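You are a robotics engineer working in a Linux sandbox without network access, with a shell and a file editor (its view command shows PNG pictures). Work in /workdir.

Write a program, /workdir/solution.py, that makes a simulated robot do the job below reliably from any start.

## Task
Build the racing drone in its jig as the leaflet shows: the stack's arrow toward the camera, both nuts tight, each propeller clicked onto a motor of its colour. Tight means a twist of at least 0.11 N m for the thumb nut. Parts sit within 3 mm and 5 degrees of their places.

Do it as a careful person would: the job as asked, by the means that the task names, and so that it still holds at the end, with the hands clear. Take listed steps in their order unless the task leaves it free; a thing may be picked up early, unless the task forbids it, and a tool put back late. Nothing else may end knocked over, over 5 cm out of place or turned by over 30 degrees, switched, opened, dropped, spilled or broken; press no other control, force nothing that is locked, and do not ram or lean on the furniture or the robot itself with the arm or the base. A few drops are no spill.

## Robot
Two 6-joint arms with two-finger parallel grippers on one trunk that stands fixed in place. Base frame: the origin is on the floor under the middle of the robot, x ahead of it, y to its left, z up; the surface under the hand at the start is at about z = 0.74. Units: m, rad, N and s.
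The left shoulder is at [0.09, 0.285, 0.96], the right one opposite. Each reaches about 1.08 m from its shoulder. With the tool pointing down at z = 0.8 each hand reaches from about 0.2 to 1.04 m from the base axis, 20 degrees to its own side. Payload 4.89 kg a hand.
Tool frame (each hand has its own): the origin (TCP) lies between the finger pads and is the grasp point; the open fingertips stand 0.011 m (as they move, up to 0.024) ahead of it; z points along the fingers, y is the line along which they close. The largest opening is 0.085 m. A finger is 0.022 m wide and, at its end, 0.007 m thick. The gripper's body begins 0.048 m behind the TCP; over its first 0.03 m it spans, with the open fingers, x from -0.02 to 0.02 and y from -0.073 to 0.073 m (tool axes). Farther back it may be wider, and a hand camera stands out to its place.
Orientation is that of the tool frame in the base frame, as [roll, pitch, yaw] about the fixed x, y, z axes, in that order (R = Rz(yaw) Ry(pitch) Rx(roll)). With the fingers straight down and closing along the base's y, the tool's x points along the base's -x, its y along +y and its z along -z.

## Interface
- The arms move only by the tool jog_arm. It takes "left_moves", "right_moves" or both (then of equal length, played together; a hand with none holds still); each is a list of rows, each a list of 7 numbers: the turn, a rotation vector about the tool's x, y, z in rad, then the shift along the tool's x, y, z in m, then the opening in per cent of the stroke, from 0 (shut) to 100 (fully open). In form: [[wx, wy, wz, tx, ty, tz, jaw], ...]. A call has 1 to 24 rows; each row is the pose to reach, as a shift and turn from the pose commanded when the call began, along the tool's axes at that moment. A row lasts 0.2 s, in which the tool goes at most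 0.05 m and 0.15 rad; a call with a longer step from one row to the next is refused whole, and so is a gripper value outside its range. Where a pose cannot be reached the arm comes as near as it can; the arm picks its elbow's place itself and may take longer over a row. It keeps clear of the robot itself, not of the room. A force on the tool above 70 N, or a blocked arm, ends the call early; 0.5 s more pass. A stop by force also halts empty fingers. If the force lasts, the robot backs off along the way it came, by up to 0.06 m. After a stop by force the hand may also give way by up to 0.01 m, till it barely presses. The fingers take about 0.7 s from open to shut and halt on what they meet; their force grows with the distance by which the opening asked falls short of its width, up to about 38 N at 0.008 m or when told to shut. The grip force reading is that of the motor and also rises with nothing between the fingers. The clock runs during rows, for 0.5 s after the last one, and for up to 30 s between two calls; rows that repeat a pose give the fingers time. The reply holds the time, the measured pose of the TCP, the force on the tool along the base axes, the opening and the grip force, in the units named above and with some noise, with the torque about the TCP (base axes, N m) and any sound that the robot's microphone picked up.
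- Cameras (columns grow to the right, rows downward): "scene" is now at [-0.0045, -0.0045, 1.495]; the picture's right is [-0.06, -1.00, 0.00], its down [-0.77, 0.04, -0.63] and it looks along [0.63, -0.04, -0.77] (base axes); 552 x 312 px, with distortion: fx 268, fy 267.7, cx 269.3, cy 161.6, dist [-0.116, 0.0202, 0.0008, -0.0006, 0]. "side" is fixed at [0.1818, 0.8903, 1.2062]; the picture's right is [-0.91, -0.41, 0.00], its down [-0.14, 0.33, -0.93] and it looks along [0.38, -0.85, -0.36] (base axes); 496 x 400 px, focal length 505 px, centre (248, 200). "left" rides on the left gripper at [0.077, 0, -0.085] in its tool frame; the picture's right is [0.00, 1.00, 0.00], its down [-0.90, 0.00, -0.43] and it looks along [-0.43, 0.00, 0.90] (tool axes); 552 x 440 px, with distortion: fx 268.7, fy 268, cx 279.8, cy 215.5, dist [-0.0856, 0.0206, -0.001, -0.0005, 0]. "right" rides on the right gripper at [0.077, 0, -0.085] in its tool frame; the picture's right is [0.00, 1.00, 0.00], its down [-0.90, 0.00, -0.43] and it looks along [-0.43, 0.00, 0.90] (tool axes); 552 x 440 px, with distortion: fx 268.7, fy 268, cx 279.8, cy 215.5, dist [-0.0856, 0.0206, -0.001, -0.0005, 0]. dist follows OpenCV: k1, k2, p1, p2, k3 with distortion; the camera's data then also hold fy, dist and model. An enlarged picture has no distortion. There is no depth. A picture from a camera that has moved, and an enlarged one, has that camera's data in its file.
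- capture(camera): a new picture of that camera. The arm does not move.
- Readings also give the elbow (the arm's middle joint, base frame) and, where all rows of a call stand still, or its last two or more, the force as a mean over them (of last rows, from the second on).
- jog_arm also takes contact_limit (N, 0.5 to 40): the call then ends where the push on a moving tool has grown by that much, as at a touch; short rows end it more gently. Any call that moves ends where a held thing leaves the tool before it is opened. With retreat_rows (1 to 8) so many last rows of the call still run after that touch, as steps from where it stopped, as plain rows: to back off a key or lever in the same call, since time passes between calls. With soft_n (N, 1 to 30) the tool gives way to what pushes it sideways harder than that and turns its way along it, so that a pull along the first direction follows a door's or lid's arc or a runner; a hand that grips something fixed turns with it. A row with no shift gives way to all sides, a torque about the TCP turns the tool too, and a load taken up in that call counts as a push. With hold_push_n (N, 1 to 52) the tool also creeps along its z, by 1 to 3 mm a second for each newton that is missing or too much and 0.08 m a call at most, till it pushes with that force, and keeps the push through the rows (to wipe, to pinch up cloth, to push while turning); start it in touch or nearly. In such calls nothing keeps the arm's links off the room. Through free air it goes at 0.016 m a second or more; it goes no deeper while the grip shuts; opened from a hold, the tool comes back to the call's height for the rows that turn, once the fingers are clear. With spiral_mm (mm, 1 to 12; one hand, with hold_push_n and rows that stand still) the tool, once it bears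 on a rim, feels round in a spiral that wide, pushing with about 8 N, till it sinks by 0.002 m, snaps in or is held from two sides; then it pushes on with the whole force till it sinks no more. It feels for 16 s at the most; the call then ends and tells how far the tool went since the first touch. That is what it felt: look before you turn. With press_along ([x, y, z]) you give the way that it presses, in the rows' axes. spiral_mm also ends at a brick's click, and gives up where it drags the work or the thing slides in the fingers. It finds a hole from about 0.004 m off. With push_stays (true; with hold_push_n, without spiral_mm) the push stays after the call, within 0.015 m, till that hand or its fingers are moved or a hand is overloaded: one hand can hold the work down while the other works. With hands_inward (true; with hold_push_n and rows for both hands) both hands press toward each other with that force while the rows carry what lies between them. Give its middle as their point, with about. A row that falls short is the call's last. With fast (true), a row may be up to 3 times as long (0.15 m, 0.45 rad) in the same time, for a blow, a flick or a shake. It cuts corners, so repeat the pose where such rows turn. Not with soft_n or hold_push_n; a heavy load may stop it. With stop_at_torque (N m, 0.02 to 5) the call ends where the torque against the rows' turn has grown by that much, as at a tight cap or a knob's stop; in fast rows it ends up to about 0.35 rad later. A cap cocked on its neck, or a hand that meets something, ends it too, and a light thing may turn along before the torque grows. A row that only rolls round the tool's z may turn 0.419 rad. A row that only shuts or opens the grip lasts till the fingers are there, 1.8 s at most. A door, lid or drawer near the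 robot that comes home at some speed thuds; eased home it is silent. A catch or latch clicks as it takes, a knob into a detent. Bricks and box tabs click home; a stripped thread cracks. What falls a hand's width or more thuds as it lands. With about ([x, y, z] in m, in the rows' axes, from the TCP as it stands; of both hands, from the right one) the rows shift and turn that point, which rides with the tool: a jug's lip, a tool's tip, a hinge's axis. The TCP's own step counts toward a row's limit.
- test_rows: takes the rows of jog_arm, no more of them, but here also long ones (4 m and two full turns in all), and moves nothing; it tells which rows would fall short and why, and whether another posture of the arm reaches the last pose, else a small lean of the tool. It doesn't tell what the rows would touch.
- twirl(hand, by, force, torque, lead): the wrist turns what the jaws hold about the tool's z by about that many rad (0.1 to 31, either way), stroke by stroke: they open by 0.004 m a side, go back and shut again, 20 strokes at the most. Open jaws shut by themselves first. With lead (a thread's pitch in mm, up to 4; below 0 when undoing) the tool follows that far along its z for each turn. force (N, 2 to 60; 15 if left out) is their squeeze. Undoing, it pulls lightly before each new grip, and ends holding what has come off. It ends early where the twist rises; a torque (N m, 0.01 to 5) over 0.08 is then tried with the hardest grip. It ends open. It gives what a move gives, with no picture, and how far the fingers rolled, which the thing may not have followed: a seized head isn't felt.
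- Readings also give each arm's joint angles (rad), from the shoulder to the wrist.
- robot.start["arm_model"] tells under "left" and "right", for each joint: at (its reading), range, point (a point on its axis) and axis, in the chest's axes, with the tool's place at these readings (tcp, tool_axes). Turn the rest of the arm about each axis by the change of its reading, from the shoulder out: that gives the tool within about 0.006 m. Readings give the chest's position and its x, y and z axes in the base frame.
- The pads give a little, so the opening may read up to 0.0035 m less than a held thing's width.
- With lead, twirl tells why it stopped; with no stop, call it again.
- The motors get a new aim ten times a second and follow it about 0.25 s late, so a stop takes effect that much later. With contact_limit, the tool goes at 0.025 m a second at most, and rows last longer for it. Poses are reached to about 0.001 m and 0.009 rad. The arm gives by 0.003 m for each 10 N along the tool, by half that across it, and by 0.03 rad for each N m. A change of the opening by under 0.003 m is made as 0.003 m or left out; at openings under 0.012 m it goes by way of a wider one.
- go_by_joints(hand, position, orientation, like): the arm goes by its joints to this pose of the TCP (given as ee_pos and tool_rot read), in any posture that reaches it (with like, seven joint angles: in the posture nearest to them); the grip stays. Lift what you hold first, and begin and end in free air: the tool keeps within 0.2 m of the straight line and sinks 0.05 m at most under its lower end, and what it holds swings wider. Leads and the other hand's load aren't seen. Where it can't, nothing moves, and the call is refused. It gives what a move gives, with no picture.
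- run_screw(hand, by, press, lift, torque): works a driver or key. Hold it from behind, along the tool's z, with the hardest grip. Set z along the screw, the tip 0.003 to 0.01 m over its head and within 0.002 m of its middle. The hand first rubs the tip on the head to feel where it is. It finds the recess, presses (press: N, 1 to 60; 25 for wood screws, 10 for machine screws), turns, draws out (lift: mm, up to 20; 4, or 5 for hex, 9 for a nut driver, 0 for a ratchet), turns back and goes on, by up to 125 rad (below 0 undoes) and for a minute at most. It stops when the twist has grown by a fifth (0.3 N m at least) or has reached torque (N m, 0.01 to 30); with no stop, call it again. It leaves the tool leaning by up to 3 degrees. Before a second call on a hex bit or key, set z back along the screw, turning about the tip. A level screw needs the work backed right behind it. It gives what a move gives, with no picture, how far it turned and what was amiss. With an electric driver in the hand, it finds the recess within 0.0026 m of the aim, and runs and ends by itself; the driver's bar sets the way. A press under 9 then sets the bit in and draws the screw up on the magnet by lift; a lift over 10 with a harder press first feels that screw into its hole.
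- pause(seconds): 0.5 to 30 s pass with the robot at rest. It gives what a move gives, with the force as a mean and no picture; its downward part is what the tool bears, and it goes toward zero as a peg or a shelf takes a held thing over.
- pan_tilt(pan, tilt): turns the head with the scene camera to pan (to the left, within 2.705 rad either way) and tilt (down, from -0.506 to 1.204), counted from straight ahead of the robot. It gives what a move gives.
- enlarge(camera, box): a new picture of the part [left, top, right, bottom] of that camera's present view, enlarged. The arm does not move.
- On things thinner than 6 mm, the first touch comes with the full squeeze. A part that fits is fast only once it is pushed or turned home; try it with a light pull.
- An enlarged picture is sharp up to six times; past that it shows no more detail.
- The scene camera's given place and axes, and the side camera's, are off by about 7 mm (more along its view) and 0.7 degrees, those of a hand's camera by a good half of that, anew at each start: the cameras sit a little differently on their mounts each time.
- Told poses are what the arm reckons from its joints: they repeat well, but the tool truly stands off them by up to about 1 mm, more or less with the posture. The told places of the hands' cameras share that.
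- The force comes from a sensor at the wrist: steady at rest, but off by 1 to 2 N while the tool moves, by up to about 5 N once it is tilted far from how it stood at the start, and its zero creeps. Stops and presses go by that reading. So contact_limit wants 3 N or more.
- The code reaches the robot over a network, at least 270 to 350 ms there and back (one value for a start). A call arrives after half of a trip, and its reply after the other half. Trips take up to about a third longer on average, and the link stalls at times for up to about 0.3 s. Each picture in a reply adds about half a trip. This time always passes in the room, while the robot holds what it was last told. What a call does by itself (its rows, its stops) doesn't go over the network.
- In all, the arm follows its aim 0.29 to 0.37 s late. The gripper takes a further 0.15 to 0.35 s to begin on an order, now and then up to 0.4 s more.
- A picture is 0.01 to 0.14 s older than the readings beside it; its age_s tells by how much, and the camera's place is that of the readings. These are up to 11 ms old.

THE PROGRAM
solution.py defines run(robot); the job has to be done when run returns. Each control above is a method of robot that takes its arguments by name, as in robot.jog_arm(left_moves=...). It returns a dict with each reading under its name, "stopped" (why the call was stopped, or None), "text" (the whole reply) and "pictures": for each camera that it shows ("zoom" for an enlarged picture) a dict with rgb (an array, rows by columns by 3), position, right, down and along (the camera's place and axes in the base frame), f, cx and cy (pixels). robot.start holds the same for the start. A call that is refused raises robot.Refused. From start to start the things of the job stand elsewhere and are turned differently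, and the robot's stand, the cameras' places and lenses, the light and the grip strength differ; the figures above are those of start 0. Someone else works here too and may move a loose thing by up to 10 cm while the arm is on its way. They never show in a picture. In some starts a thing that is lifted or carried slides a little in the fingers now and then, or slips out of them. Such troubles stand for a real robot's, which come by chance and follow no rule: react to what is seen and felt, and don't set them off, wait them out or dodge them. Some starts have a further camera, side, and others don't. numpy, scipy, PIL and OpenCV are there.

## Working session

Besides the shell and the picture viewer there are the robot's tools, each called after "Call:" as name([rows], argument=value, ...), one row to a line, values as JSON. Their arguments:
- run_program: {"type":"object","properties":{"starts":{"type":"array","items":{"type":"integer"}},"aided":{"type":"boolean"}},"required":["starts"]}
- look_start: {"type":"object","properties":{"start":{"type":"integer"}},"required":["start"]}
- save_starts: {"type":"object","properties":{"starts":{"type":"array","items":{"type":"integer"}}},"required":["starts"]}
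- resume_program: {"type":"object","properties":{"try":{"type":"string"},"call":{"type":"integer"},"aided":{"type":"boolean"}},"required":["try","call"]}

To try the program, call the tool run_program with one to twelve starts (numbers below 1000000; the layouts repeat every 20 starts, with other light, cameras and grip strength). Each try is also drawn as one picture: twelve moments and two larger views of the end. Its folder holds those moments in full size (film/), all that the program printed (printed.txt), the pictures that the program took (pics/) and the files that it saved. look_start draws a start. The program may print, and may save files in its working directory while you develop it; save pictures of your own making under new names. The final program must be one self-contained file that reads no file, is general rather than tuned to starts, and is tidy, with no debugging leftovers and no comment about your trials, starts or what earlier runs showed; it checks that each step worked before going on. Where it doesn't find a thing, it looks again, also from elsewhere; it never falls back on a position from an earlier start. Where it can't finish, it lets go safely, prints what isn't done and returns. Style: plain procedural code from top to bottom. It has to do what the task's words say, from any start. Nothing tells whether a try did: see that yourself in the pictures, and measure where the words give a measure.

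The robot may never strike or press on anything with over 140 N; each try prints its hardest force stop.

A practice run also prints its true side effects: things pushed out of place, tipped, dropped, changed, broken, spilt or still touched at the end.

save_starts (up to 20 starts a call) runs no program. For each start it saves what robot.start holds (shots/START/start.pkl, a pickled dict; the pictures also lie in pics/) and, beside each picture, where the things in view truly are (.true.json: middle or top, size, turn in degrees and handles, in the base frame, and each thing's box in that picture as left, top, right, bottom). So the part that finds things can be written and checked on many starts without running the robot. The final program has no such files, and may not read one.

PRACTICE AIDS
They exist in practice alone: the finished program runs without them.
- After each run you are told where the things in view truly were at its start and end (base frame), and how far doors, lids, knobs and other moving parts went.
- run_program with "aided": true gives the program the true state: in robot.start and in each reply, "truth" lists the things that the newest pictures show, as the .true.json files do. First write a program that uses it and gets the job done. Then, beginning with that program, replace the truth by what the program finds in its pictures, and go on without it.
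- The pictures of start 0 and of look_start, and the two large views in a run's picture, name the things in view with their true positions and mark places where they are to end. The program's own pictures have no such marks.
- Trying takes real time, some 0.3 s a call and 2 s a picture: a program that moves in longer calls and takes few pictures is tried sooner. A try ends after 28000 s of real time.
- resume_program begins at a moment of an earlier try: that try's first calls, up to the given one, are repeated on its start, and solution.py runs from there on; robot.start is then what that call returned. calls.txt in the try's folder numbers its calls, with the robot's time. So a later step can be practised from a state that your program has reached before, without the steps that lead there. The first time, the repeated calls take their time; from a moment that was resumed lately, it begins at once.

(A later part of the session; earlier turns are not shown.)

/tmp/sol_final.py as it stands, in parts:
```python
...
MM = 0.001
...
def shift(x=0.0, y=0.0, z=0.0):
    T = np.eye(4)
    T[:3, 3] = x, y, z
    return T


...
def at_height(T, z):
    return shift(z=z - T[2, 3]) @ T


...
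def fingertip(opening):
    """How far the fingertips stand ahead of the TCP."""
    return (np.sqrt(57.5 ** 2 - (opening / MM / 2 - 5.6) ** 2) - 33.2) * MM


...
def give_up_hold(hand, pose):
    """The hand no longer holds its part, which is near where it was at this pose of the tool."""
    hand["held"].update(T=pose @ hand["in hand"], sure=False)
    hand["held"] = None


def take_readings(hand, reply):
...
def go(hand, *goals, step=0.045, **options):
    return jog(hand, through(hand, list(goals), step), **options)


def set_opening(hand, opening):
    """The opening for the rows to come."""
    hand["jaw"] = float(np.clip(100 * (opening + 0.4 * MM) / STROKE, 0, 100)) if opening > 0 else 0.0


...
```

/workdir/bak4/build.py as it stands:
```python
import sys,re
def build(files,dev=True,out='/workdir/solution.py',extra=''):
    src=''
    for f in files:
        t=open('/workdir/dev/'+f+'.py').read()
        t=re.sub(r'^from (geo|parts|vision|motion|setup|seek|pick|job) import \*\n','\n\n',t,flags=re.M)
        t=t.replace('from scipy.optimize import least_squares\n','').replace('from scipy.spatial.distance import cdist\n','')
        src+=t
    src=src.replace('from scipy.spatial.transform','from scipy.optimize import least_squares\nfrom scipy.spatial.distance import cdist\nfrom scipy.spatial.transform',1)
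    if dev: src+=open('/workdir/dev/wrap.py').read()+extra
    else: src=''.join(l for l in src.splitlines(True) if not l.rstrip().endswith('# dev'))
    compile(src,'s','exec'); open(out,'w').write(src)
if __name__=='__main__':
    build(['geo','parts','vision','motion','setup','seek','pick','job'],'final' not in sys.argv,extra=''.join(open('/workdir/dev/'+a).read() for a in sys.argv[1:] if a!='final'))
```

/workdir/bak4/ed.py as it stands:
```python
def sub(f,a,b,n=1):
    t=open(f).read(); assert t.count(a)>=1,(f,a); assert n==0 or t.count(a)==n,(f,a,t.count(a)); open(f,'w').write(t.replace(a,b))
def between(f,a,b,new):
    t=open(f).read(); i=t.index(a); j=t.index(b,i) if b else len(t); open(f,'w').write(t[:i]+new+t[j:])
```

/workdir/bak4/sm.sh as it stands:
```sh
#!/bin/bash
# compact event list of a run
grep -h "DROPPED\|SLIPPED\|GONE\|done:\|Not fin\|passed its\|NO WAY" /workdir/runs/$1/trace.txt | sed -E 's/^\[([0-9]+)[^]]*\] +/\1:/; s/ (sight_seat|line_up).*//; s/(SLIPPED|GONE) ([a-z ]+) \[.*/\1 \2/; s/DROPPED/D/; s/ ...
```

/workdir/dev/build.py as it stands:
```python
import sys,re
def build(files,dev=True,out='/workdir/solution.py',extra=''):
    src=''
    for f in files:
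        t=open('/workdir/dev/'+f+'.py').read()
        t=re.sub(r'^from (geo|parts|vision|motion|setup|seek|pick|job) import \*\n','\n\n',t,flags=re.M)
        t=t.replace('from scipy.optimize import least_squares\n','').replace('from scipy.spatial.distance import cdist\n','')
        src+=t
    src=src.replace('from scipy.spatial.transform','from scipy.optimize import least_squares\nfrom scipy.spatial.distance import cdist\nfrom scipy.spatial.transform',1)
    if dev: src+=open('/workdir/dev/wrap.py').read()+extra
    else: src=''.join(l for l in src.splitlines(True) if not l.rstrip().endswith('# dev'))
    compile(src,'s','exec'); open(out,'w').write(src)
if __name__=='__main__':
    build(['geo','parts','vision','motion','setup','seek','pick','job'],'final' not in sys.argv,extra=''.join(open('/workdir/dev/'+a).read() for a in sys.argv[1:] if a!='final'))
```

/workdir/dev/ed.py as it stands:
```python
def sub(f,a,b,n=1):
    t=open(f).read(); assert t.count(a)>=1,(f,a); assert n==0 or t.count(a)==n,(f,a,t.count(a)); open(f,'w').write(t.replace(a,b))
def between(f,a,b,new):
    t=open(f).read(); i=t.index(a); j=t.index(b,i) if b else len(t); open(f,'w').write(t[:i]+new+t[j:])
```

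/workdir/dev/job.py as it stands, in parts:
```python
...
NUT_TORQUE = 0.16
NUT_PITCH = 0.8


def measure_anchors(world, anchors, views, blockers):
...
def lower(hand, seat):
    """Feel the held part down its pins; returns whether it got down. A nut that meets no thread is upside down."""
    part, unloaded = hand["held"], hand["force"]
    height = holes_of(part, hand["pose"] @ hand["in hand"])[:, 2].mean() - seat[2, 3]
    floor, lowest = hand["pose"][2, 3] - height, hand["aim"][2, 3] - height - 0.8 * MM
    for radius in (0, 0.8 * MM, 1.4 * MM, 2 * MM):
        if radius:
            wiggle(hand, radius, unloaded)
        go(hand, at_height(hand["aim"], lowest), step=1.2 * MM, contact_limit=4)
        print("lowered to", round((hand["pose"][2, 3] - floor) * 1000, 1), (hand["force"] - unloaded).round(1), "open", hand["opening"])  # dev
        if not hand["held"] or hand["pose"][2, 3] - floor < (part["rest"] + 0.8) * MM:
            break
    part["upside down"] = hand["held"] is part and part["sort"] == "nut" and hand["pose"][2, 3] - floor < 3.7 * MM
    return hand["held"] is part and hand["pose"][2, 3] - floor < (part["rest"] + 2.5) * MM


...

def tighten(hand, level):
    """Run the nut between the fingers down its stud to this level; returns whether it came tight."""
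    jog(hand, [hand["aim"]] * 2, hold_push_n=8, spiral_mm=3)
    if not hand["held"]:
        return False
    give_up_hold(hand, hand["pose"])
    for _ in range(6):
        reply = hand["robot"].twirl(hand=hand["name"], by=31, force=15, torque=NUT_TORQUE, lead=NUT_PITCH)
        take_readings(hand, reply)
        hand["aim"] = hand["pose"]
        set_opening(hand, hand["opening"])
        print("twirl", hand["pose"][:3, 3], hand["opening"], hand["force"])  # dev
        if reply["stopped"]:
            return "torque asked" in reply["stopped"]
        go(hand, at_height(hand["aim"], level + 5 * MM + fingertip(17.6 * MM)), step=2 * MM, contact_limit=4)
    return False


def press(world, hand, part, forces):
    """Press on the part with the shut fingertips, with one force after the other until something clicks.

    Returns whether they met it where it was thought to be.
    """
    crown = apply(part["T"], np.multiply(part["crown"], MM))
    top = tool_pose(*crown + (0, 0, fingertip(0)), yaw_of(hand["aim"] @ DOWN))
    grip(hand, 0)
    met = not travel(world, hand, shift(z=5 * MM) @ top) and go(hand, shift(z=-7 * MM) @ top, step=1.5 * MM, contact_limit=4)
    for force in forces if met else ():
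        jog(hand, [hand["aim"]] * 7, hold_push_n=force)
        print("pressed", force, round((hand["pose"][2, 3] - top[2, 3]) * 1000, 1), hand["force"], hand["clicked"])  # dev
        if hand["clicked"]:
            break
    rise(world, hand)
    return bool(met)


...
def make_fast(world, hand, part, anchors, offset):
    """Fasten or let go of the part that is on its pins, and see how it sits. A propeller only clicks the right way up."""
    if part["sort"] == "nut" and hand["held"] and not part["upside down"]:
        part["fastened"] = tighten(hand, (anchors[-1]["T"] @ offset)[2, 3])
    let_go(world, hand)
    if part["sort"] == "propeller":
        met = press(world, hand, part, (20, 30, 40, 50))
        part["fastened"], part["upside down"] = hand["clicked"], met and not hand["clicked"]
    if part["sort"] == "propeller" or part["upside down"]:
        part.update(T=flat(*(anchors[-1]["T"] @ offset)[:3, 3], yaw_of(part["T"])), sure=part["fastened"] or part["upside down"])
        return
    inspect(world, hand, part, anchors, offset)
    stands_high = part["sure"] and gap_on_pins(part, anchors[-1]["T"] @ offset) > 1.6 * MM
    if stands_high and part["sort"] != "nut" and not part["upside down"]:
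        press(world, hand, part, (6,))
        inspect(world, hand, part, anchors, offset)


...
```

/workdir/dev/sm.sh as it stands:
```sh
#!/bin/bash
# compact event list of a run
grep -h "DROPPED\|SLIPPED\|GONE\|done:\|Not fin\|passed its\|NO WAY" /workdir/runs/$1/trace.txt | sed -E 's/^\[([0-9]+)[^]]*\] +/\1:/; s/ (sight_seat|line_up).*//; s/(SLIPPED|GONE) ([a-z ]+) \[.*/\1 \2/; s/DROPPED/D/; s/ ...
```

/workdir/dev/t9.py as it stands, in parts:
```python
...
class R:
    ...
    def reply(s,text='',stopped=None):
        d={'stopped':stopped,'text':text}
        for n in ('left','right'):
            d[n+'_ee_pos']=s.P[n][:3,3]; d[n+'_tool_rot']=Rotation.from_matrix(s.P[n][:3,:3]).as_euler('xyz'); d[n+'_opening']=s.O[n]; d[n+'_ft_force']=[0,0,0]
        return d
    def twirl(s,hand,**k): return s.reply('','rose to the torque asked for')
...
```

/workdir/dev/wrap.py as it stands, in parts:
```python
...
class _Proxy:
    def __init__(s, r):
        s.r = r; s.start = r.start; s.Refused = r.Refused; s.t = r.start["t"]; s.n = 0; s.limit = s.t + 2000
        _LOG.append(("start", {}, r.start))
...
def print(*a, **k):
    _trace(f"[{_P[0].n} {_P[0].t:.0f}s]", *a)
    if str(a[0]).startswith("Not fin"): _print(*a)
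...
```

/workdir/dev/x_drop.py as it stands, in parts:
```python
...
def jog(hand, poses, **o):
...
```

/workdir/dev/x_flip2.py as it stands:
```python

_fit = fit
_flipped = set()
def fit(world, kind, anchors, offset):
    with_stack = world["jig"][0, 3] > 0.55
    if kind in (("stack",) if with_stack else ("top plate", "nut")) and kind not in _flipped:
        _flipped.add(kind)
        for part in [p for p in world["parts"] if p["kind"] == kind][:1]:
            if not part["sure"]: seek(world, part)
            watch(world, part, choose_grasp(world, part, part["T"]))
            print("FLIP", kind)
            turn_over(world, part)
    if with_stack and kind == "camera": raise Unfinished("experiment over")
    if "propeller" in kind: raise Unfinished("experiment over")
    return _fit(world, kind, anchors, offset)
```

```bash
cd /workdir/dev; cat t9.py | cut -c1-220
```

```text
# kinematic smoke test of the whole job with perfect vision
from data import *
import numpy as np, sys, time, subprocess, inspect as insp
import build as B
B.build(['geo','parts','vision','motion','setup','seek','pick','job'],False,'/tmp/sol_final.py')
G={}; exec(open('/tmp/sol_final.py').read(),G); globals().update({k:v for k,v in G.items() if not k.startswith('__')})
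np.set_printoptions(precision=3,suppress=True,linewidth=170)
KIND={'red motor arm':'red arm','blue motor arm':'blue arm','flight stack':'stack','flight camera':'camera','thumb nut':'nut','red racing propeller':'red propeller','blue racing propeller':'blue propeller','mid plate':'m
class R:
    class Refused(Exception): pass
    def reply(s,text='',stopped=None):
        d={'stopped':stopped,'text':text}
        for n in ('left','right'):
            d[n+'_ee_pos']=s.P[n][:3,3]; d[n+'_tool_rot']=Rotation.from_matrix(s.P[n][:3,:3]).as_euler('xyz'); d[n+'_opening']=s.O[n]; d[n+'_ft_force']=[0,0,0]
        return d
    def twirl(s,hand,**k): return s.reply('','rose to the torque asked for')
    def jog_arm(s,**k):
        n='left' if 'left_moves' in k else 'right'; rows=k[n+'_moves']; P0=s.P[n]; last=P0; h=s.w['hands'][n]
        st=[f.function for f in insp.stack()[1:7]]
        s.t+=0.2*len(rows)+0.9; s.calls+=1
        for r in rows:
            T=P0@twist(r[:6]); d=untwist(inv(last)@T); assert np.linalg.norm(d[:3])<=0.15 and np.linalg.norm(d[3:])<=0.05,(st,d); last=T
            if 'travel' in st:
                c=clearance(apply(T,moving_points(h)),obstacles(s.w)+[floor_at(0.74)])
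                if c<s.worst[0]: s.worst=(c,st[st.index('travel')+1],h['held'] and h['held']['kind'])
            assert abs(wrist_angle(h,T))<3.1,st
        s.P[n]=last
        if not h['held']: s.O[n]=rows[-1][6]/100*STROKE
        if 'take' in st and rows[-1][6]==0: s.O[n]=[f for f in insp.stack() if f.function=='take'][0].frame.f_locals['plan']['width']-0.001
        if 'press' in st and 'contact_limit' in k: return s.reply('','touch')
        return {**s.reply(),'heard':'snap' if 'press' in st and 'hold_push_n' in k else None}
    def test_rows(s,**k):
        n='left' if 'left_moves' in k else 'right'; rows=k[n+'_moves']; h=s.w['hands'][n]; T=s.P[n]@twist(rows[-1][:6]); assert len(rows)<=24
        bad=crowding(h,T)>0.05 or 0.24-np.linalg.norm(apply(T,(0,0,-0.27))[:2]-h['base'][:2]-(0.06,0))>0.022 or (h['side']*T[1,3]<-0.22 and T[0,3]<0.36)
        return {n+' hand would fall short':f'row {len(rows)} (x)'} if bad else {}
def mk(s):
    r=R(); r.start=start(s); r.t=0; r.calls=0; r.worst=(1,)
    world = {"hands": {name: new_hand(r, name) for name in ("left", "right")},'parts':[],'stands':[],'bumps':0}
    r.w=world; r.P={n:h['pose'] for n,h in world['hands'].items()}; r.O={n:0.085 for n in r.P}
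    find_bench(world,r)
    J=world['jig']; x=round((J[0,3]+0.005-0.027)/0.05)*0.05+0.027; y=round((J[1,3]-0.015)/0.05)*0.05+0.015
    if s==4: x=0.527
    world['leaflet']=shift(x-J[0,3],y-J[1,3])@world['leaflet']; world['jig']=shift(x,y,0.752)
    world['parts']=[{"kind": "bottom plate", 'sort':'base',"model": BOTTOM, "T": world["jig"], "placed": True}]
    for t in things(s):
        if t['name'] not in KIND: continue
        k=KIND[t['name']]; yaw=np.radians(t['yaw']); z=t['foot_top_z'][0]
        if k=='mid plate': T=flat(*t['centre'][:2],t['centre'][2]-0.0145,yaw+np.pi/2)@shift(0.003)
        elif k=='top plate': T=flat(*t['centre'][:2],z,yaw+np.pi/2)
        elif k=='stack': T=flat(*t['centre'][:2],z,yaw+np.pi/2)
        elif k=='camera': T=flat(*t['centre'][:2],z,yaw+np.pi/2)@shift(0.0047)
        elif 'arm' in k: T=flat(*t['centre'][:2],z,yaw)@shift(-0.0765)
        else: T=flat(*t['centre'][:2],z,yaw)
        world['parts'].append(new_part(k,T))
        if k in STAND_HEIGHTS: world['stands'].append(outline(world['parts'][-1],T))
        if k=='top plate': world['stands']+=[outline(world['parts'][-1],T@shift(y=-np.sign(T[0,1])*y)) for y in (0.045,0.085)]
    return r,world
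G['look']=lambda world,hand,*a,**k:{'tool':hand['pose']}
G['track']=G['locate']=G['measure_anchors']=lambda *a,**k:True
G['measure']=lambda m,starts,*a,**k:(starts[0],1.0)
def _seek(w,p): p['sure']=True
G['seek']=_seek
G['print']=lambda *a:None
out=[]
_take=G['take']
def take2(w,h,p,plan):
    out.append(f"{p['kind'][:3]}:{h['name'][0]}{plan['cost']:.0f}"+(f"g{plan['gap']*1e3:.0f}" if plan['gap']<0.004 else '')+(f"L{np.degrees(tilt_of(plan['lie'])):.0f}" if 'lie' in plan else '')+(f"^{np.degrees(tilt_of(p[
G['take']=take2
_pa=G['put_aside']
def pa(w,h,*a):
    p=h['held']; _pa(w,h,*a); p['T']=shift(z=0.74-outline(p,p['T'])[:,2].min())@p['T']
    p['T']=flat(*p['T'][:3,3],yaw_of(p['T'])) if tilt_of(p['T'])<0.3 else p['T']; out.append(f"aside{apply(inv(w['jig']),middle_of(p))[:2]}c{1e3*clearance(outline(p,p['T']),obstacles(w,p)):.0f}")
G['put_aside']=pa
if __name__=='__main__':
  fall=sys.argv[1]=='f'
  for s in map(int,sys.argv[2:]):
    r,world=mk(s); out.clear(); t0=time.time()
    if fall:
        rng=np.random.default_rng(s)
        for p in world['parts'][1:]:
            if p['lies'] and rng.random()<0.6:
                p['T']=p['T']@lies_of(p)[1+rng.integers(len(p['lies']))]; p['T']=shift(z=0.74-outline(p,p['T'])[:,2].min())@p['T']
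    try: G['build'](world)
    except Unfinished as e: out.append(str(e))
    print(s,' '.join(out),'cpu',round(time.time()-t0),'sim',round(r.t),r.calls,'worst',round(r.worst[0]*1e3),r.worst[1:])
```

```bash
cd /workdir/dev; python3 - <<'E'
from ed import *
sub('t9.py',"        s.P[n]=last\n","        s.P[n]=last\n        if 'lower' in st and h['held']['sort']=='nut': s.P[n]=shift(z=0.006)@last; return s.reply('','touch')\n")
sub('t9.py',"G['seek']=_seek\n","G['seek']=_seek\nG['lacks_marks']=lambda *a:False\n")
E
timeout 500 python3 t9.py n 0 9 2>&1 | tail -2 | cut -c1-250; python3 build.py x_flip2.py
```

```text
0 blu:l0 red:l0 blu:l1 red:l0 mid:r0g4 sta:l0 cam:l0 top:r0 nut:r0 nut:l0 blu:r0 red:r0 red:r0 blu:r0 cpu 39 sim 433 205 worst 5 ('go_and_watch', None)
9 blu:l0 red:l0 blu:l1 red:l1 mid:r0 sta:l0 cam:l0 top:r0 nut:l0 nut:l0 blu:r0 red:r1 red:r1 blu:r0 cpu 37 sim 422 203 worst 5 ('go_and_watch', None)
```

Call:
run_program(starts=[40,56,46,52])

```text
start 40: the program ran to its end; ended at 591 s after 253 calls; force stops 0; side effects: none; picture: runs/018_start40/film.png
truly, at the start (base frame, m): red motor arm middle [0.447, 0.275, 0.756], turned 100.0 degrees; blue motor arm middle [0.572, 0.277, 0.756], turned 79.0 degrees; red motor arm middle [0.647, 0.276, 0.756], turned 74.0 degrees; blue motor arm middle [0.612, 0.168, 0.756], turned 179.0 degrees; mid plate middle [0.748, -0.232, 0.766], turned 155.0 degrees; top plate middle [0.823, -0.233, 0.754], turned 152.0 degrees; flight stack middle [0.731, 0.32, 0.746], turned -130.0 degrees; flight camera middle [0.732, 0.41, 0.751], turned -21.0 degrees; red racing propeller middle [0.491, -0.209, 0.761], turned 84.0 degrees; blue racing propeller middle [0.578, -0.225, 0.761],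 turned 77.0 degrees; red racing propeller middle [0.535, -0.217, 0.761], turned 82.0 degrees; blue racing propeller middle [0.621, -0.233, 0.761], turned 80.0 degrees; thumb nut middle [0.499, 0.174, 0.746], turned -96.0 degrees; thumb nut middle [0.581, -0.323, 0.746], turned -139.0 degrees; propeller stand middle [0.556, -0.221, 0.751], turned -100.0 degrees; bottom plate middle [0.622, 0.015, 0.776], turned -90.0 degrees
truly, at the end (base frame, m): red motor arm middle [0.572, 0.069, 0.771], turned 135.0 degrees; blue motor arm middle [0.573, -0.039, 0.771], turned -135.0 degrees; red motor arm middle [0.681, -0.039, 0.771], turned -45.0 degrees; blue motor arm middle [0.681, 0.069, 0.771], turned 45.0 degrees; mid plate middle [0.624, 0.015, 0.775], turned -90.0 degrees; top plate middle [0.823, -0.234, 0.754], turned 152.0 degrees; flight stack middle [0.627, 0.015, 0.77], turned -90.0 degrees; flight camera middle [0.732, 0.41, 0.751], turned -21.0 degrees; red racing propeller middle [0.491, -0.209, 0.761], turned 84.0 degrees; blue racing propeller middle [0.578, -0.225, 0.761], turned 77.0 degrees; red racing propeller middle [0.535, -0.217, 0.761], turned 82.0 degrees; blue racing propeller middle [0.621, -0.233, 0.761], turned 80.0 degrees; thumb nut middle [0.499, 0.174, 0.746], turned -96.0 degrees; thumb nut middle [0.581, -0.323, 0.746], turned -139.0 degrees; shirt tub middle [0.582, -0.765, 0.782], turned -180.0 degrees
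Not finished: experiment over. Still to fit: camera, top plate, nut, nut, red propeller, red propeller, blue propeller, blue propeller.
real 1018 cpu 105 sim 591.0 calls 253

start 56: the program ran to its end; ended at 524 s after 235 calls; force stops 0; side effects: none; picture: runs/018_start56/film.png
truly, at the start (base frame, m): red motor arm middle [0.444, 0.151, 0.756], turned 34.0 degrees; blue motor arm middle [0.467, 0.388, 0.756], turned -83.0 degrees; red motor arm middle [0.604, 0.226, 0.756], turned -180.0 degrees; blue motor arm middle [0.629, 0.38, 0.756], turned -69.0 degrees; mid plate middle [0.696, -0.268, 0.766], turned -151.0 degrees; top plate middle [0.771, -0.229, 0.754], turned -151.0 degrees; flight stack middle [0.537, 0.352, 0.746], turned 100.0 degrees; flight camera middle [0.41, 0.306, 0.751], turned 109.0 degrees; red racing propeller middle [0.418, -0.264, 0.761], turned 85.0 degrees; blue racing propeller middle [0.504, -0.278, 0.761], turned 78.0 degrees; red racing propeller middle [0.461, -0.271, 0.761], turned 83.0 degrees; blue racing propeller middle [0.548, -0.286, 0.761], turned 81.0 degrees; thumb nut middle [0.59, -0.151, 0.746], turned -19.0 degrees; thumb nut middle [0.371, 0.247, 0.746], turned -136.0 degrees; plate rest middle [0.73, -0.252, 0.746], turned -61.0 degrees; propeller stand middle [0.483, -0.275, 0.751], turned -99.0 degrees
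truly, at the end (base frame, m): red motor arm middle [0.631, -0.039, 0.771], turned -45.0 degrees; blue motor arm middle [0.631, 0.069, 0.771], turned 45.0 degrees; red motor arm middle [0.523, 0.069, 0.771], turned 135.0 degrees; blue motor arm middle [0.523, -0.039, 0.771], turned -135.0 degrees; mid plate middle [0.575, 0.015, 0.775], turned -90.0 degrees; top plate middle [0.771, -0.229, 0.754], turned -151.0 degrees; flight stack middle [0.578, 0.015, 0.77], turned -90.0 degrees; flight camera middle [0.41, 0.306, 0.751], turned 109.0 degrees; red racing propeller middle [0.418, -0.264, 0.761], turned 85.0 degrees; blue racing propeller middle [0.504, -0.278, 0.761], turned 78.0 degrees; red racing propeller middle [0.461, -0.271, 0.761], turned 83.0 degrees; blue racing propeller middle [0.548, -0.286, 0.761], turned 81.0 degrees; thumb nut middle [0.59, -0.151, 0.746], turned -19.0 degrees; thumb nut middle [0.371, 0.247, 0.746], turned -136.0 degrees; shirt tub middle [0.532, -0.765, 0.782], turned -180.0 degrees; propeller stand middle [0.483, -0.275, 0.751], turned -99.0 degrees
Not finished: experiment over. Still to fit: camera, top plate, nut, nut, red propeller, red propeller, blue propeller, blue propeller.
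real 871 cpu 89 sim 523.5 calls 235

start 46: the program ran to its end; ended at 1271 s after 424 calls; force stops 0; side effects: none; picture: runs/018_start46/film.png
truly, at the start (base frame, m): red motor arm middle [0.338, 0.15, 0.756], turned 74.0 degrees; blue motor arm middle [0.401, 0.378, 0.756], turned -143.0 degrees; red motor arm middle [0.712, 0.343, 0.756], turned -118.0 degrees; blue motor arm middle [0.467, 0.201, 0.756], turned -50.0 degrees; mid plate middle [0.61, -0.358, 0.766], turned 42.0 degrees; top plate middle [0.677, -0.299, 0.754], turned -152.0 degrees; flight stack middle [0.356, 0.006, 0.746], turned -131.0 degrees; flight camera middle [0.586, 0.123, 0.751], turned -59.0 degrees; red racing propeller middle [0.367, -0.305, 0.761], turned 94.0 degrees; blue racing propeller middle [0.455, -0.305, 0.761], turned 87.0 degrees; red racing propeller middle [0.411, -0.305, 0.761], turned 92.0 degrees; blue racing propeller middle [0.499, -0.305, 0.761], turned 90.0 degrees; thumb nut middle [0.514, -0.201, 0.746], turned -50.0 degrees; thumb nut middle [0.656, 0.088, 0.746], turned -21.0 degrees; plate rest middle [0.636, -0.321, 0.746], turned -62.0 degrees; propeller stand middle [0.433, -0.305, 0.751], turned -90.0 degrees
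truly, at the end (base frame, m): red motor arm middle [0.582, -0.088, 0.771], turned -44.0 degrees; blue motor arm middle [0.581, 0.019, 0.771], turned 45.0 degrees; red motor arm middle [0.472, 0.018, 0.771], turned 136.0 degrees; blue motor arm middle [0.473, -0.089, 0.771], turned -135.0 degrees; mid plate middle [0.524, -0.035, 0.775], turned -90.0 degrees; top plate middle [0.527, -0.035, 0.792], turned -90.0 degrees; flight stack middle [0.527, -0.035, 0.77], turned -90.0 degrees; flight camera middle [0.463, -0.035, 0.775], turned -90.0 degrees; red racing propeller middle [0.367, -0.305, 0.761], turned 94.0 degrees; blue racing propeller middle [0.455, -0.305, 0.761], turned 87.0 degrees; red racing propeller middle [0.411, -0.305, 0.761], turned 92.0 degrees; blue racing propeller middle [0.499, -0.305, 0.761], turned 90.0 degrees; thumb nut middle [0.567, -0.035, 0.798], turned 34.0 degrees; thumb nut middle [0.487, -0.035, 0.798], turned -142.0 degrees; shirt tub middle [0.482, -0.815, 0.782], turned -180.0 degrees; propeller stand middle [0.433, -0.305, 0.751], turned -90.0 degrees
Not finished: experiment over. Still to fit: red propeller, red propeller, blue propeller, blue propeller.
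real 2608 cpu 145 sim 1270.7 calls 424

start 52: the program ran to its end; ended at 1384 s after 459 calls; force stops 0; side effects: none; picture: runs/018_start52/film.png
truly, at the start (base frame, m): red motor arm middle [0.344, 0.063, 0.756], turned 80.0 degrees; blue motor arm middle [0.357, 0.257, 0.756], turned -64.0 degrees; red motor arm middle [0.53, 0.126, 0.756], turned 87.0 degrees; blue motor arm middle [0.644, 0.253, 0.756], turned -158.0 degrees; mid plate middle [0.524, -0.323, 0.763], turned -173.0 degrees; top plate middle [0.636, -0.358, 0.754], turned -160.0 degrees; flight stack middle [0.611, 0.131, 0.746], turned -49.0 degrees; flight camera middle [0.615, 0.062, 0.751], turned -119.0 degrees; red racing propeller middle [0.315, -0.354, 0.761], turned 125.0 degrees; blue racing propeller middle [0.39, -0.308, 0.761], turned 118.0 degrees; red racing propeller middle [0.352, -0.331, 0.761], turned 123.0 degrees; blue racing propeller middle [0.428, -0.285, 0.761], turned 121.0 degrees; thumb nut middle [0.413, 0.12, 0.746], turned 171.0 degrees; thumb nut middle [0.349, 0.159, 0.746], turned -134.0 degrees; bottom plate middle [0.472, -0.085, 0.776], turned -90.0 degrees; racing drone leaflet middle [0.77, -0.058, 0.873], turned -90.0 degrees
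truly, at the end (base frame, m): red motor arm middle [0.422, -0.032, 0.771], turned 137.0 degrees; blue motor arm middle [0.422, -0.138, 0.771], turned -136.0 degrees; red motor arm middle [0.531, -0.139, 0.771], turned -45.0 degrees; blue motor arm middle [0.531, -0.031, 0.771], turned 45.0 degrees; mid plate middle [0.473, -0.086, 0.775], turned -90.0 degrees; top plate middle [0.477, -0.085, 0.792], turned -90.0 degrees; flight stack middle [0.476, -0.085, 0.77], turned -89.0 degrees; flight camera middle [0.413, -0.086, 0.775], turned -90.0 degrees; red racing propeller middle [0.315, -0.354, 0.761], turned 125.0 degrees; blue racing propeller middle [0.39, -0.308, 0.761], turned 118.0 degrees; red racing propeller middle [0.352, -0.331, 0.761], turned 123.0 degrees; blue racing propeller middle [0.428, -0.285, 0.761], turned 121.0 degrees; thumb nut middle [0.517, -0.085, 0.798], turned 46.0 degrees; thumb nut middle [0.437, -0.085, 0.798], turned 155.0 degrees; shirt tub middle [0.432, -0.865, 0.782], turned -180.0 degrees; plate rest middle [0.592, -0.374, 0.746], turned -70.0 degrees
Not finished: experiment over. Still to fit: red propeller, red propeller, blue propeller, blue propeller.
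real 2778 cpu 276 sim 1383.9 calls 459
```

```bash
cd /workdir/dev; for s in 40 56 46 52; do echo "== $s"; ./sm.sh 018_start$s; awk '/FLIP/{f=1} f' ../runs/018_start$s/trace.txt | grep "FLIP\|marks\|twirl\|lowered" | sed -E 's/ +/ /g; s/fingers rolled: //; s/\| strokes: /s/; s/\| stopped: the twist at the wrist rose to the torque asked for/TIGHT/; s/^\[[0-9]+( [0-9]+s)?\]//; s/twirl:? ?//; s/open .*//' | cut -c1-34 | tr '\n' ';'; echo; done
```

```text
== 40
48:+blue arm 81:+red arm 105:+blue arm 133:+red arm 161:+mid 252:+stack 252:END 
 FLIP stack; marks 0.0; marks 1.0; lowered to 0.3 [-0.9 0.5 3.1] ; marks 1.0; marks 1.0;
== 56
47:+blue arm 70:+red arm 94:+blue arm 121:+red arm 150:+mid 234:+stack 234:END 
 FLIP stack; marks 0.0; marks 1.0; lowered to -0.2 [0.9 0. 2.2] ; marks 1.0;
== 46
46:+blue arm 69:+red arm 93:+blue arm 131:+red arm 163:+mid 188:+stack 212:+camera 293:+top 346:+nut 423:+nut 423:END 
 FLIP top plate; marks 0.0; marks 1.0; lowered to 0.3 [ 1.4 -0.8 3.4] ; marks 0.8857142857142857; FLIP nut; lowered to 5.0 [ 0.3 -0.3 0.8] ; 18.5 s7; [ 0.4867 -0.0346 0.8249] 0.0256 [; 15.708 s6; [ 0.4864 -0.0341 0.8193] 0.0256 [; 4.643 s4 TIGHT; [ 0.4868 -0.0348 0.8211] 0.0256 [; lowered to 3.4 [-0.5 -0.2 0.5] ; lowered to 4.9 [0.2 0.5 0.4] ; 18.5 s7; [ 0.5669 -0.035 0.826 ] 0.0256 [-; 15.708 s6; [ 0.5664 -0.0351 0.8197] 0.0256 [; 3.159 s4 TIGHT; [ 0.5666 -0.035 0.8208] 0.0256 [-;
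== 52
56:+blue arm 83:+red arm 107:+blue arm 132:+red arm 162:+mid 209:+stack 231:+camera 307:SLIPPED top 325:+top 380:+nut 458:+nut 458:END 
 FLIP top plate; marks 0.0; marks 1.0; lowered to 3.3 [0.2 0.1 0. ] ; lowered to 3.2 [0.2 0.3 0.4] ; marks 1.0; FLIP nut; lowered to 5.3 [0.3 0. 0.3] ; 18.5 s7; [ 0.4378 -0.084 0.8255] 0.0256 [-; 15.708 s6; [ 0.4371 -0.0845 0.8201] 0.0256 [; 3.735 s4 TIGHT; [ 0.4375 -0.0839 0.821 ] 0.026 [-; lowered to 2.8 [0. 0.6 0.5] ; lowered to 5.5 [ 0.1 -0.3 0. ] ; 18.5 s7; [ 0.5177 -0.0837 0.8242] 0.0276 [; 15.708 s6; [ 0.5166 -0.0841 0.819 ] 0.0268 [; 3.56 s4 TIGHT; [ 0.5171 -0.0846 0.8224] 0.0256 [;
```

```bash
cd /workdir/dev; cat > /tmp/e.py <<'E'
import sys; sys.path.insert(0,'/workdir/dev')
from ed import *
sub('job.py','< 3.7 * MM','< 4 * MM')
between('job.py','def tighten','def press','''def tighten(hand, level):
    """Run the nut between the fingers down its stud to this level. One that spins on and on is upside down."""
    nut = hand["held"]
    jog(hand, [hand["aim"]] * 2, hold_push_n=8, spiral_mm=3)
    if not hand["held"]:
        return
    give_up_hold(hand, hand["pose"])
    for _ in range(5):
        reply = hand["robot"].twirl(hand=hand["name"], by=31, force=15, torque=NUT_TORQUE, lead=NUT_PITCH)
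        take_readings(hand, reply)
        hand["aim"] = hand["pose"]
        set_opening(hand, hand["opening"])
        print("twirl", hand["pose"][:3, 3], hand["opening"], hand["force"])  # dev
        if reply["stopped"]:
            nut["fastened"] = "torque asked" in reply["stopped"]
            return
        go(hand, at_height(hand["aim"], level + 5 * MM + fingertip(NUT_WIDTH)), step=2 * MM, contact_limit=4)
    nut["upside down"] = True


''')
sub('job.py','NUT_PITCH = 0.8\n','NUT_PITCH = 0.8\nNUT_WIDTH = 17.6 * MM\n')
sub('job.py','        part["fastened"] = tighten(','        tighten(')
E
python3 /tmp/e.py; cat x_drop.py
```

```text
# ---- practice only: open the fingers on the way, to exercise the recovery
import sys as _sys
_rng = [None]
_jog = jog
_CHANCE = {"arm": 0.3, "mid plate": 0.6, "stack": 0.6, "camera": 0.6, "top plate": 0.8, "nut": 0.5, "propeller": 0.45}
def jog(hand, poses, **o):
    f = _sys._getframe(1)
    if hand["held"] and f.f_code.co_name == "travel" and f.f_back.f_code.co_name in ("sight_seat", "line_up"):
        part = hand["held"]
        if _rng[0] is None: _rng[0] = np.random.default_rng(int(abs(hand["robot"].start["left_ee_pos"][0]) * 1e4 + hand["robot"].start["pictures"]["scene"]["f"] * 100))
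        rng = _rng[0]
        if "drop" not in part:
            part["drop"] = rng.choice(["sight_seat", "line_up"], p=[0.75, 0.25]) if rng.random() < _CHANCE[part["sort"]] else None
        if part["drop"] == f.f_back.f_code.co_name:
            part["drop"] = None
            k = int(rng.integers(len(poses) // 4, len(poses)))
            if k > 2 and _jog(hand, poses[:k - 2]): return "stopped"
            if not hand["held"]: return "stopped"
            last = poses[max(0, k - 2):k + 2]
            rows = rows_for(hand, last)
            set_opening(hand, hand["opening"] + 0.012)
            for r in list(rows.values())[0][1:] or list(rows.values())[0]: r[6] = hand["jaw"]
            give_up_hold(hand, last[-1])
            take_readings(hand, hand["robot"].jog_arm(**rows)); hand["aim"] = hand["pose"]
            print("DROPPED", part["kind"], f.f_back.f_code.co_name, hand["pose"][:3, 3] - f.f_locals["world"]["jig"][:3, 3])
            return "the held thing left the tool"
    return _jog(hand, poses, **o)
def tighten(hand):
    jog(hand, [hand["aim"]] * 2, hold_push_n=8, spiral_mm=3)
    if not hand["held"]: return False
    give_up_hold(hand, hand["pose"])
    take_readings(hand, hand["robot"].twirl(hand=hand["name"], by=6, force=15, torque=NUT_TORQUE, lead=NUT_PITCH))
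    hand["aim"] = hand["pose"]; set_opening(hand, hand["opening"])
    return True
_gap = gap_on_pins
def gap_on_pins(part, seat):
    return _gap(part, seat) - 7 * MM * (part["sort"] == "nut" and part["fastened"])
```

```bash
cd /workdir/dev; python3 - <<'E'
from ed import *
between('x_drop.py','def tighten','_gap =','''def tighten(hand, level):
    nut = hand["held"]
    jog(hand, [hand["aim"]] * 2, hold_push_n=8, spiral_mm=3)
    if not hand["held"]: return
    give_up_hold(hand, hand["pose"])
    take_readings(hand, hand["robot"].twirl(hand=hand["name"], by=6, force=15, torque=NUT_TORQUE, lead=NUT_PITCH))
    hand["aim"] = hand["pose"]; set_opening(hand, hand["opening"])
    nut["fastened"] = True
''')
sub('x_drop.py','"arm": 0.3, "mid plate": 0.6, "stack": 0.6, "camera": 0.6, "top plate": 0.8, "nut": 0.5, "propeller": 0.45','"arm": 0.3, "mid plate": 0.45, "stack": 0.45, "camera": 0.45, "top plate": 0.7, "nut": 0.45, "propeller": 0.4')
sub('wrap.py','s.t + 2000','s.t + 2400')
E
python3 build.py x_drop.py; mkdir -p ../bak5; cp *.py *.sh ../bak5/
```

```text
(no output)
```

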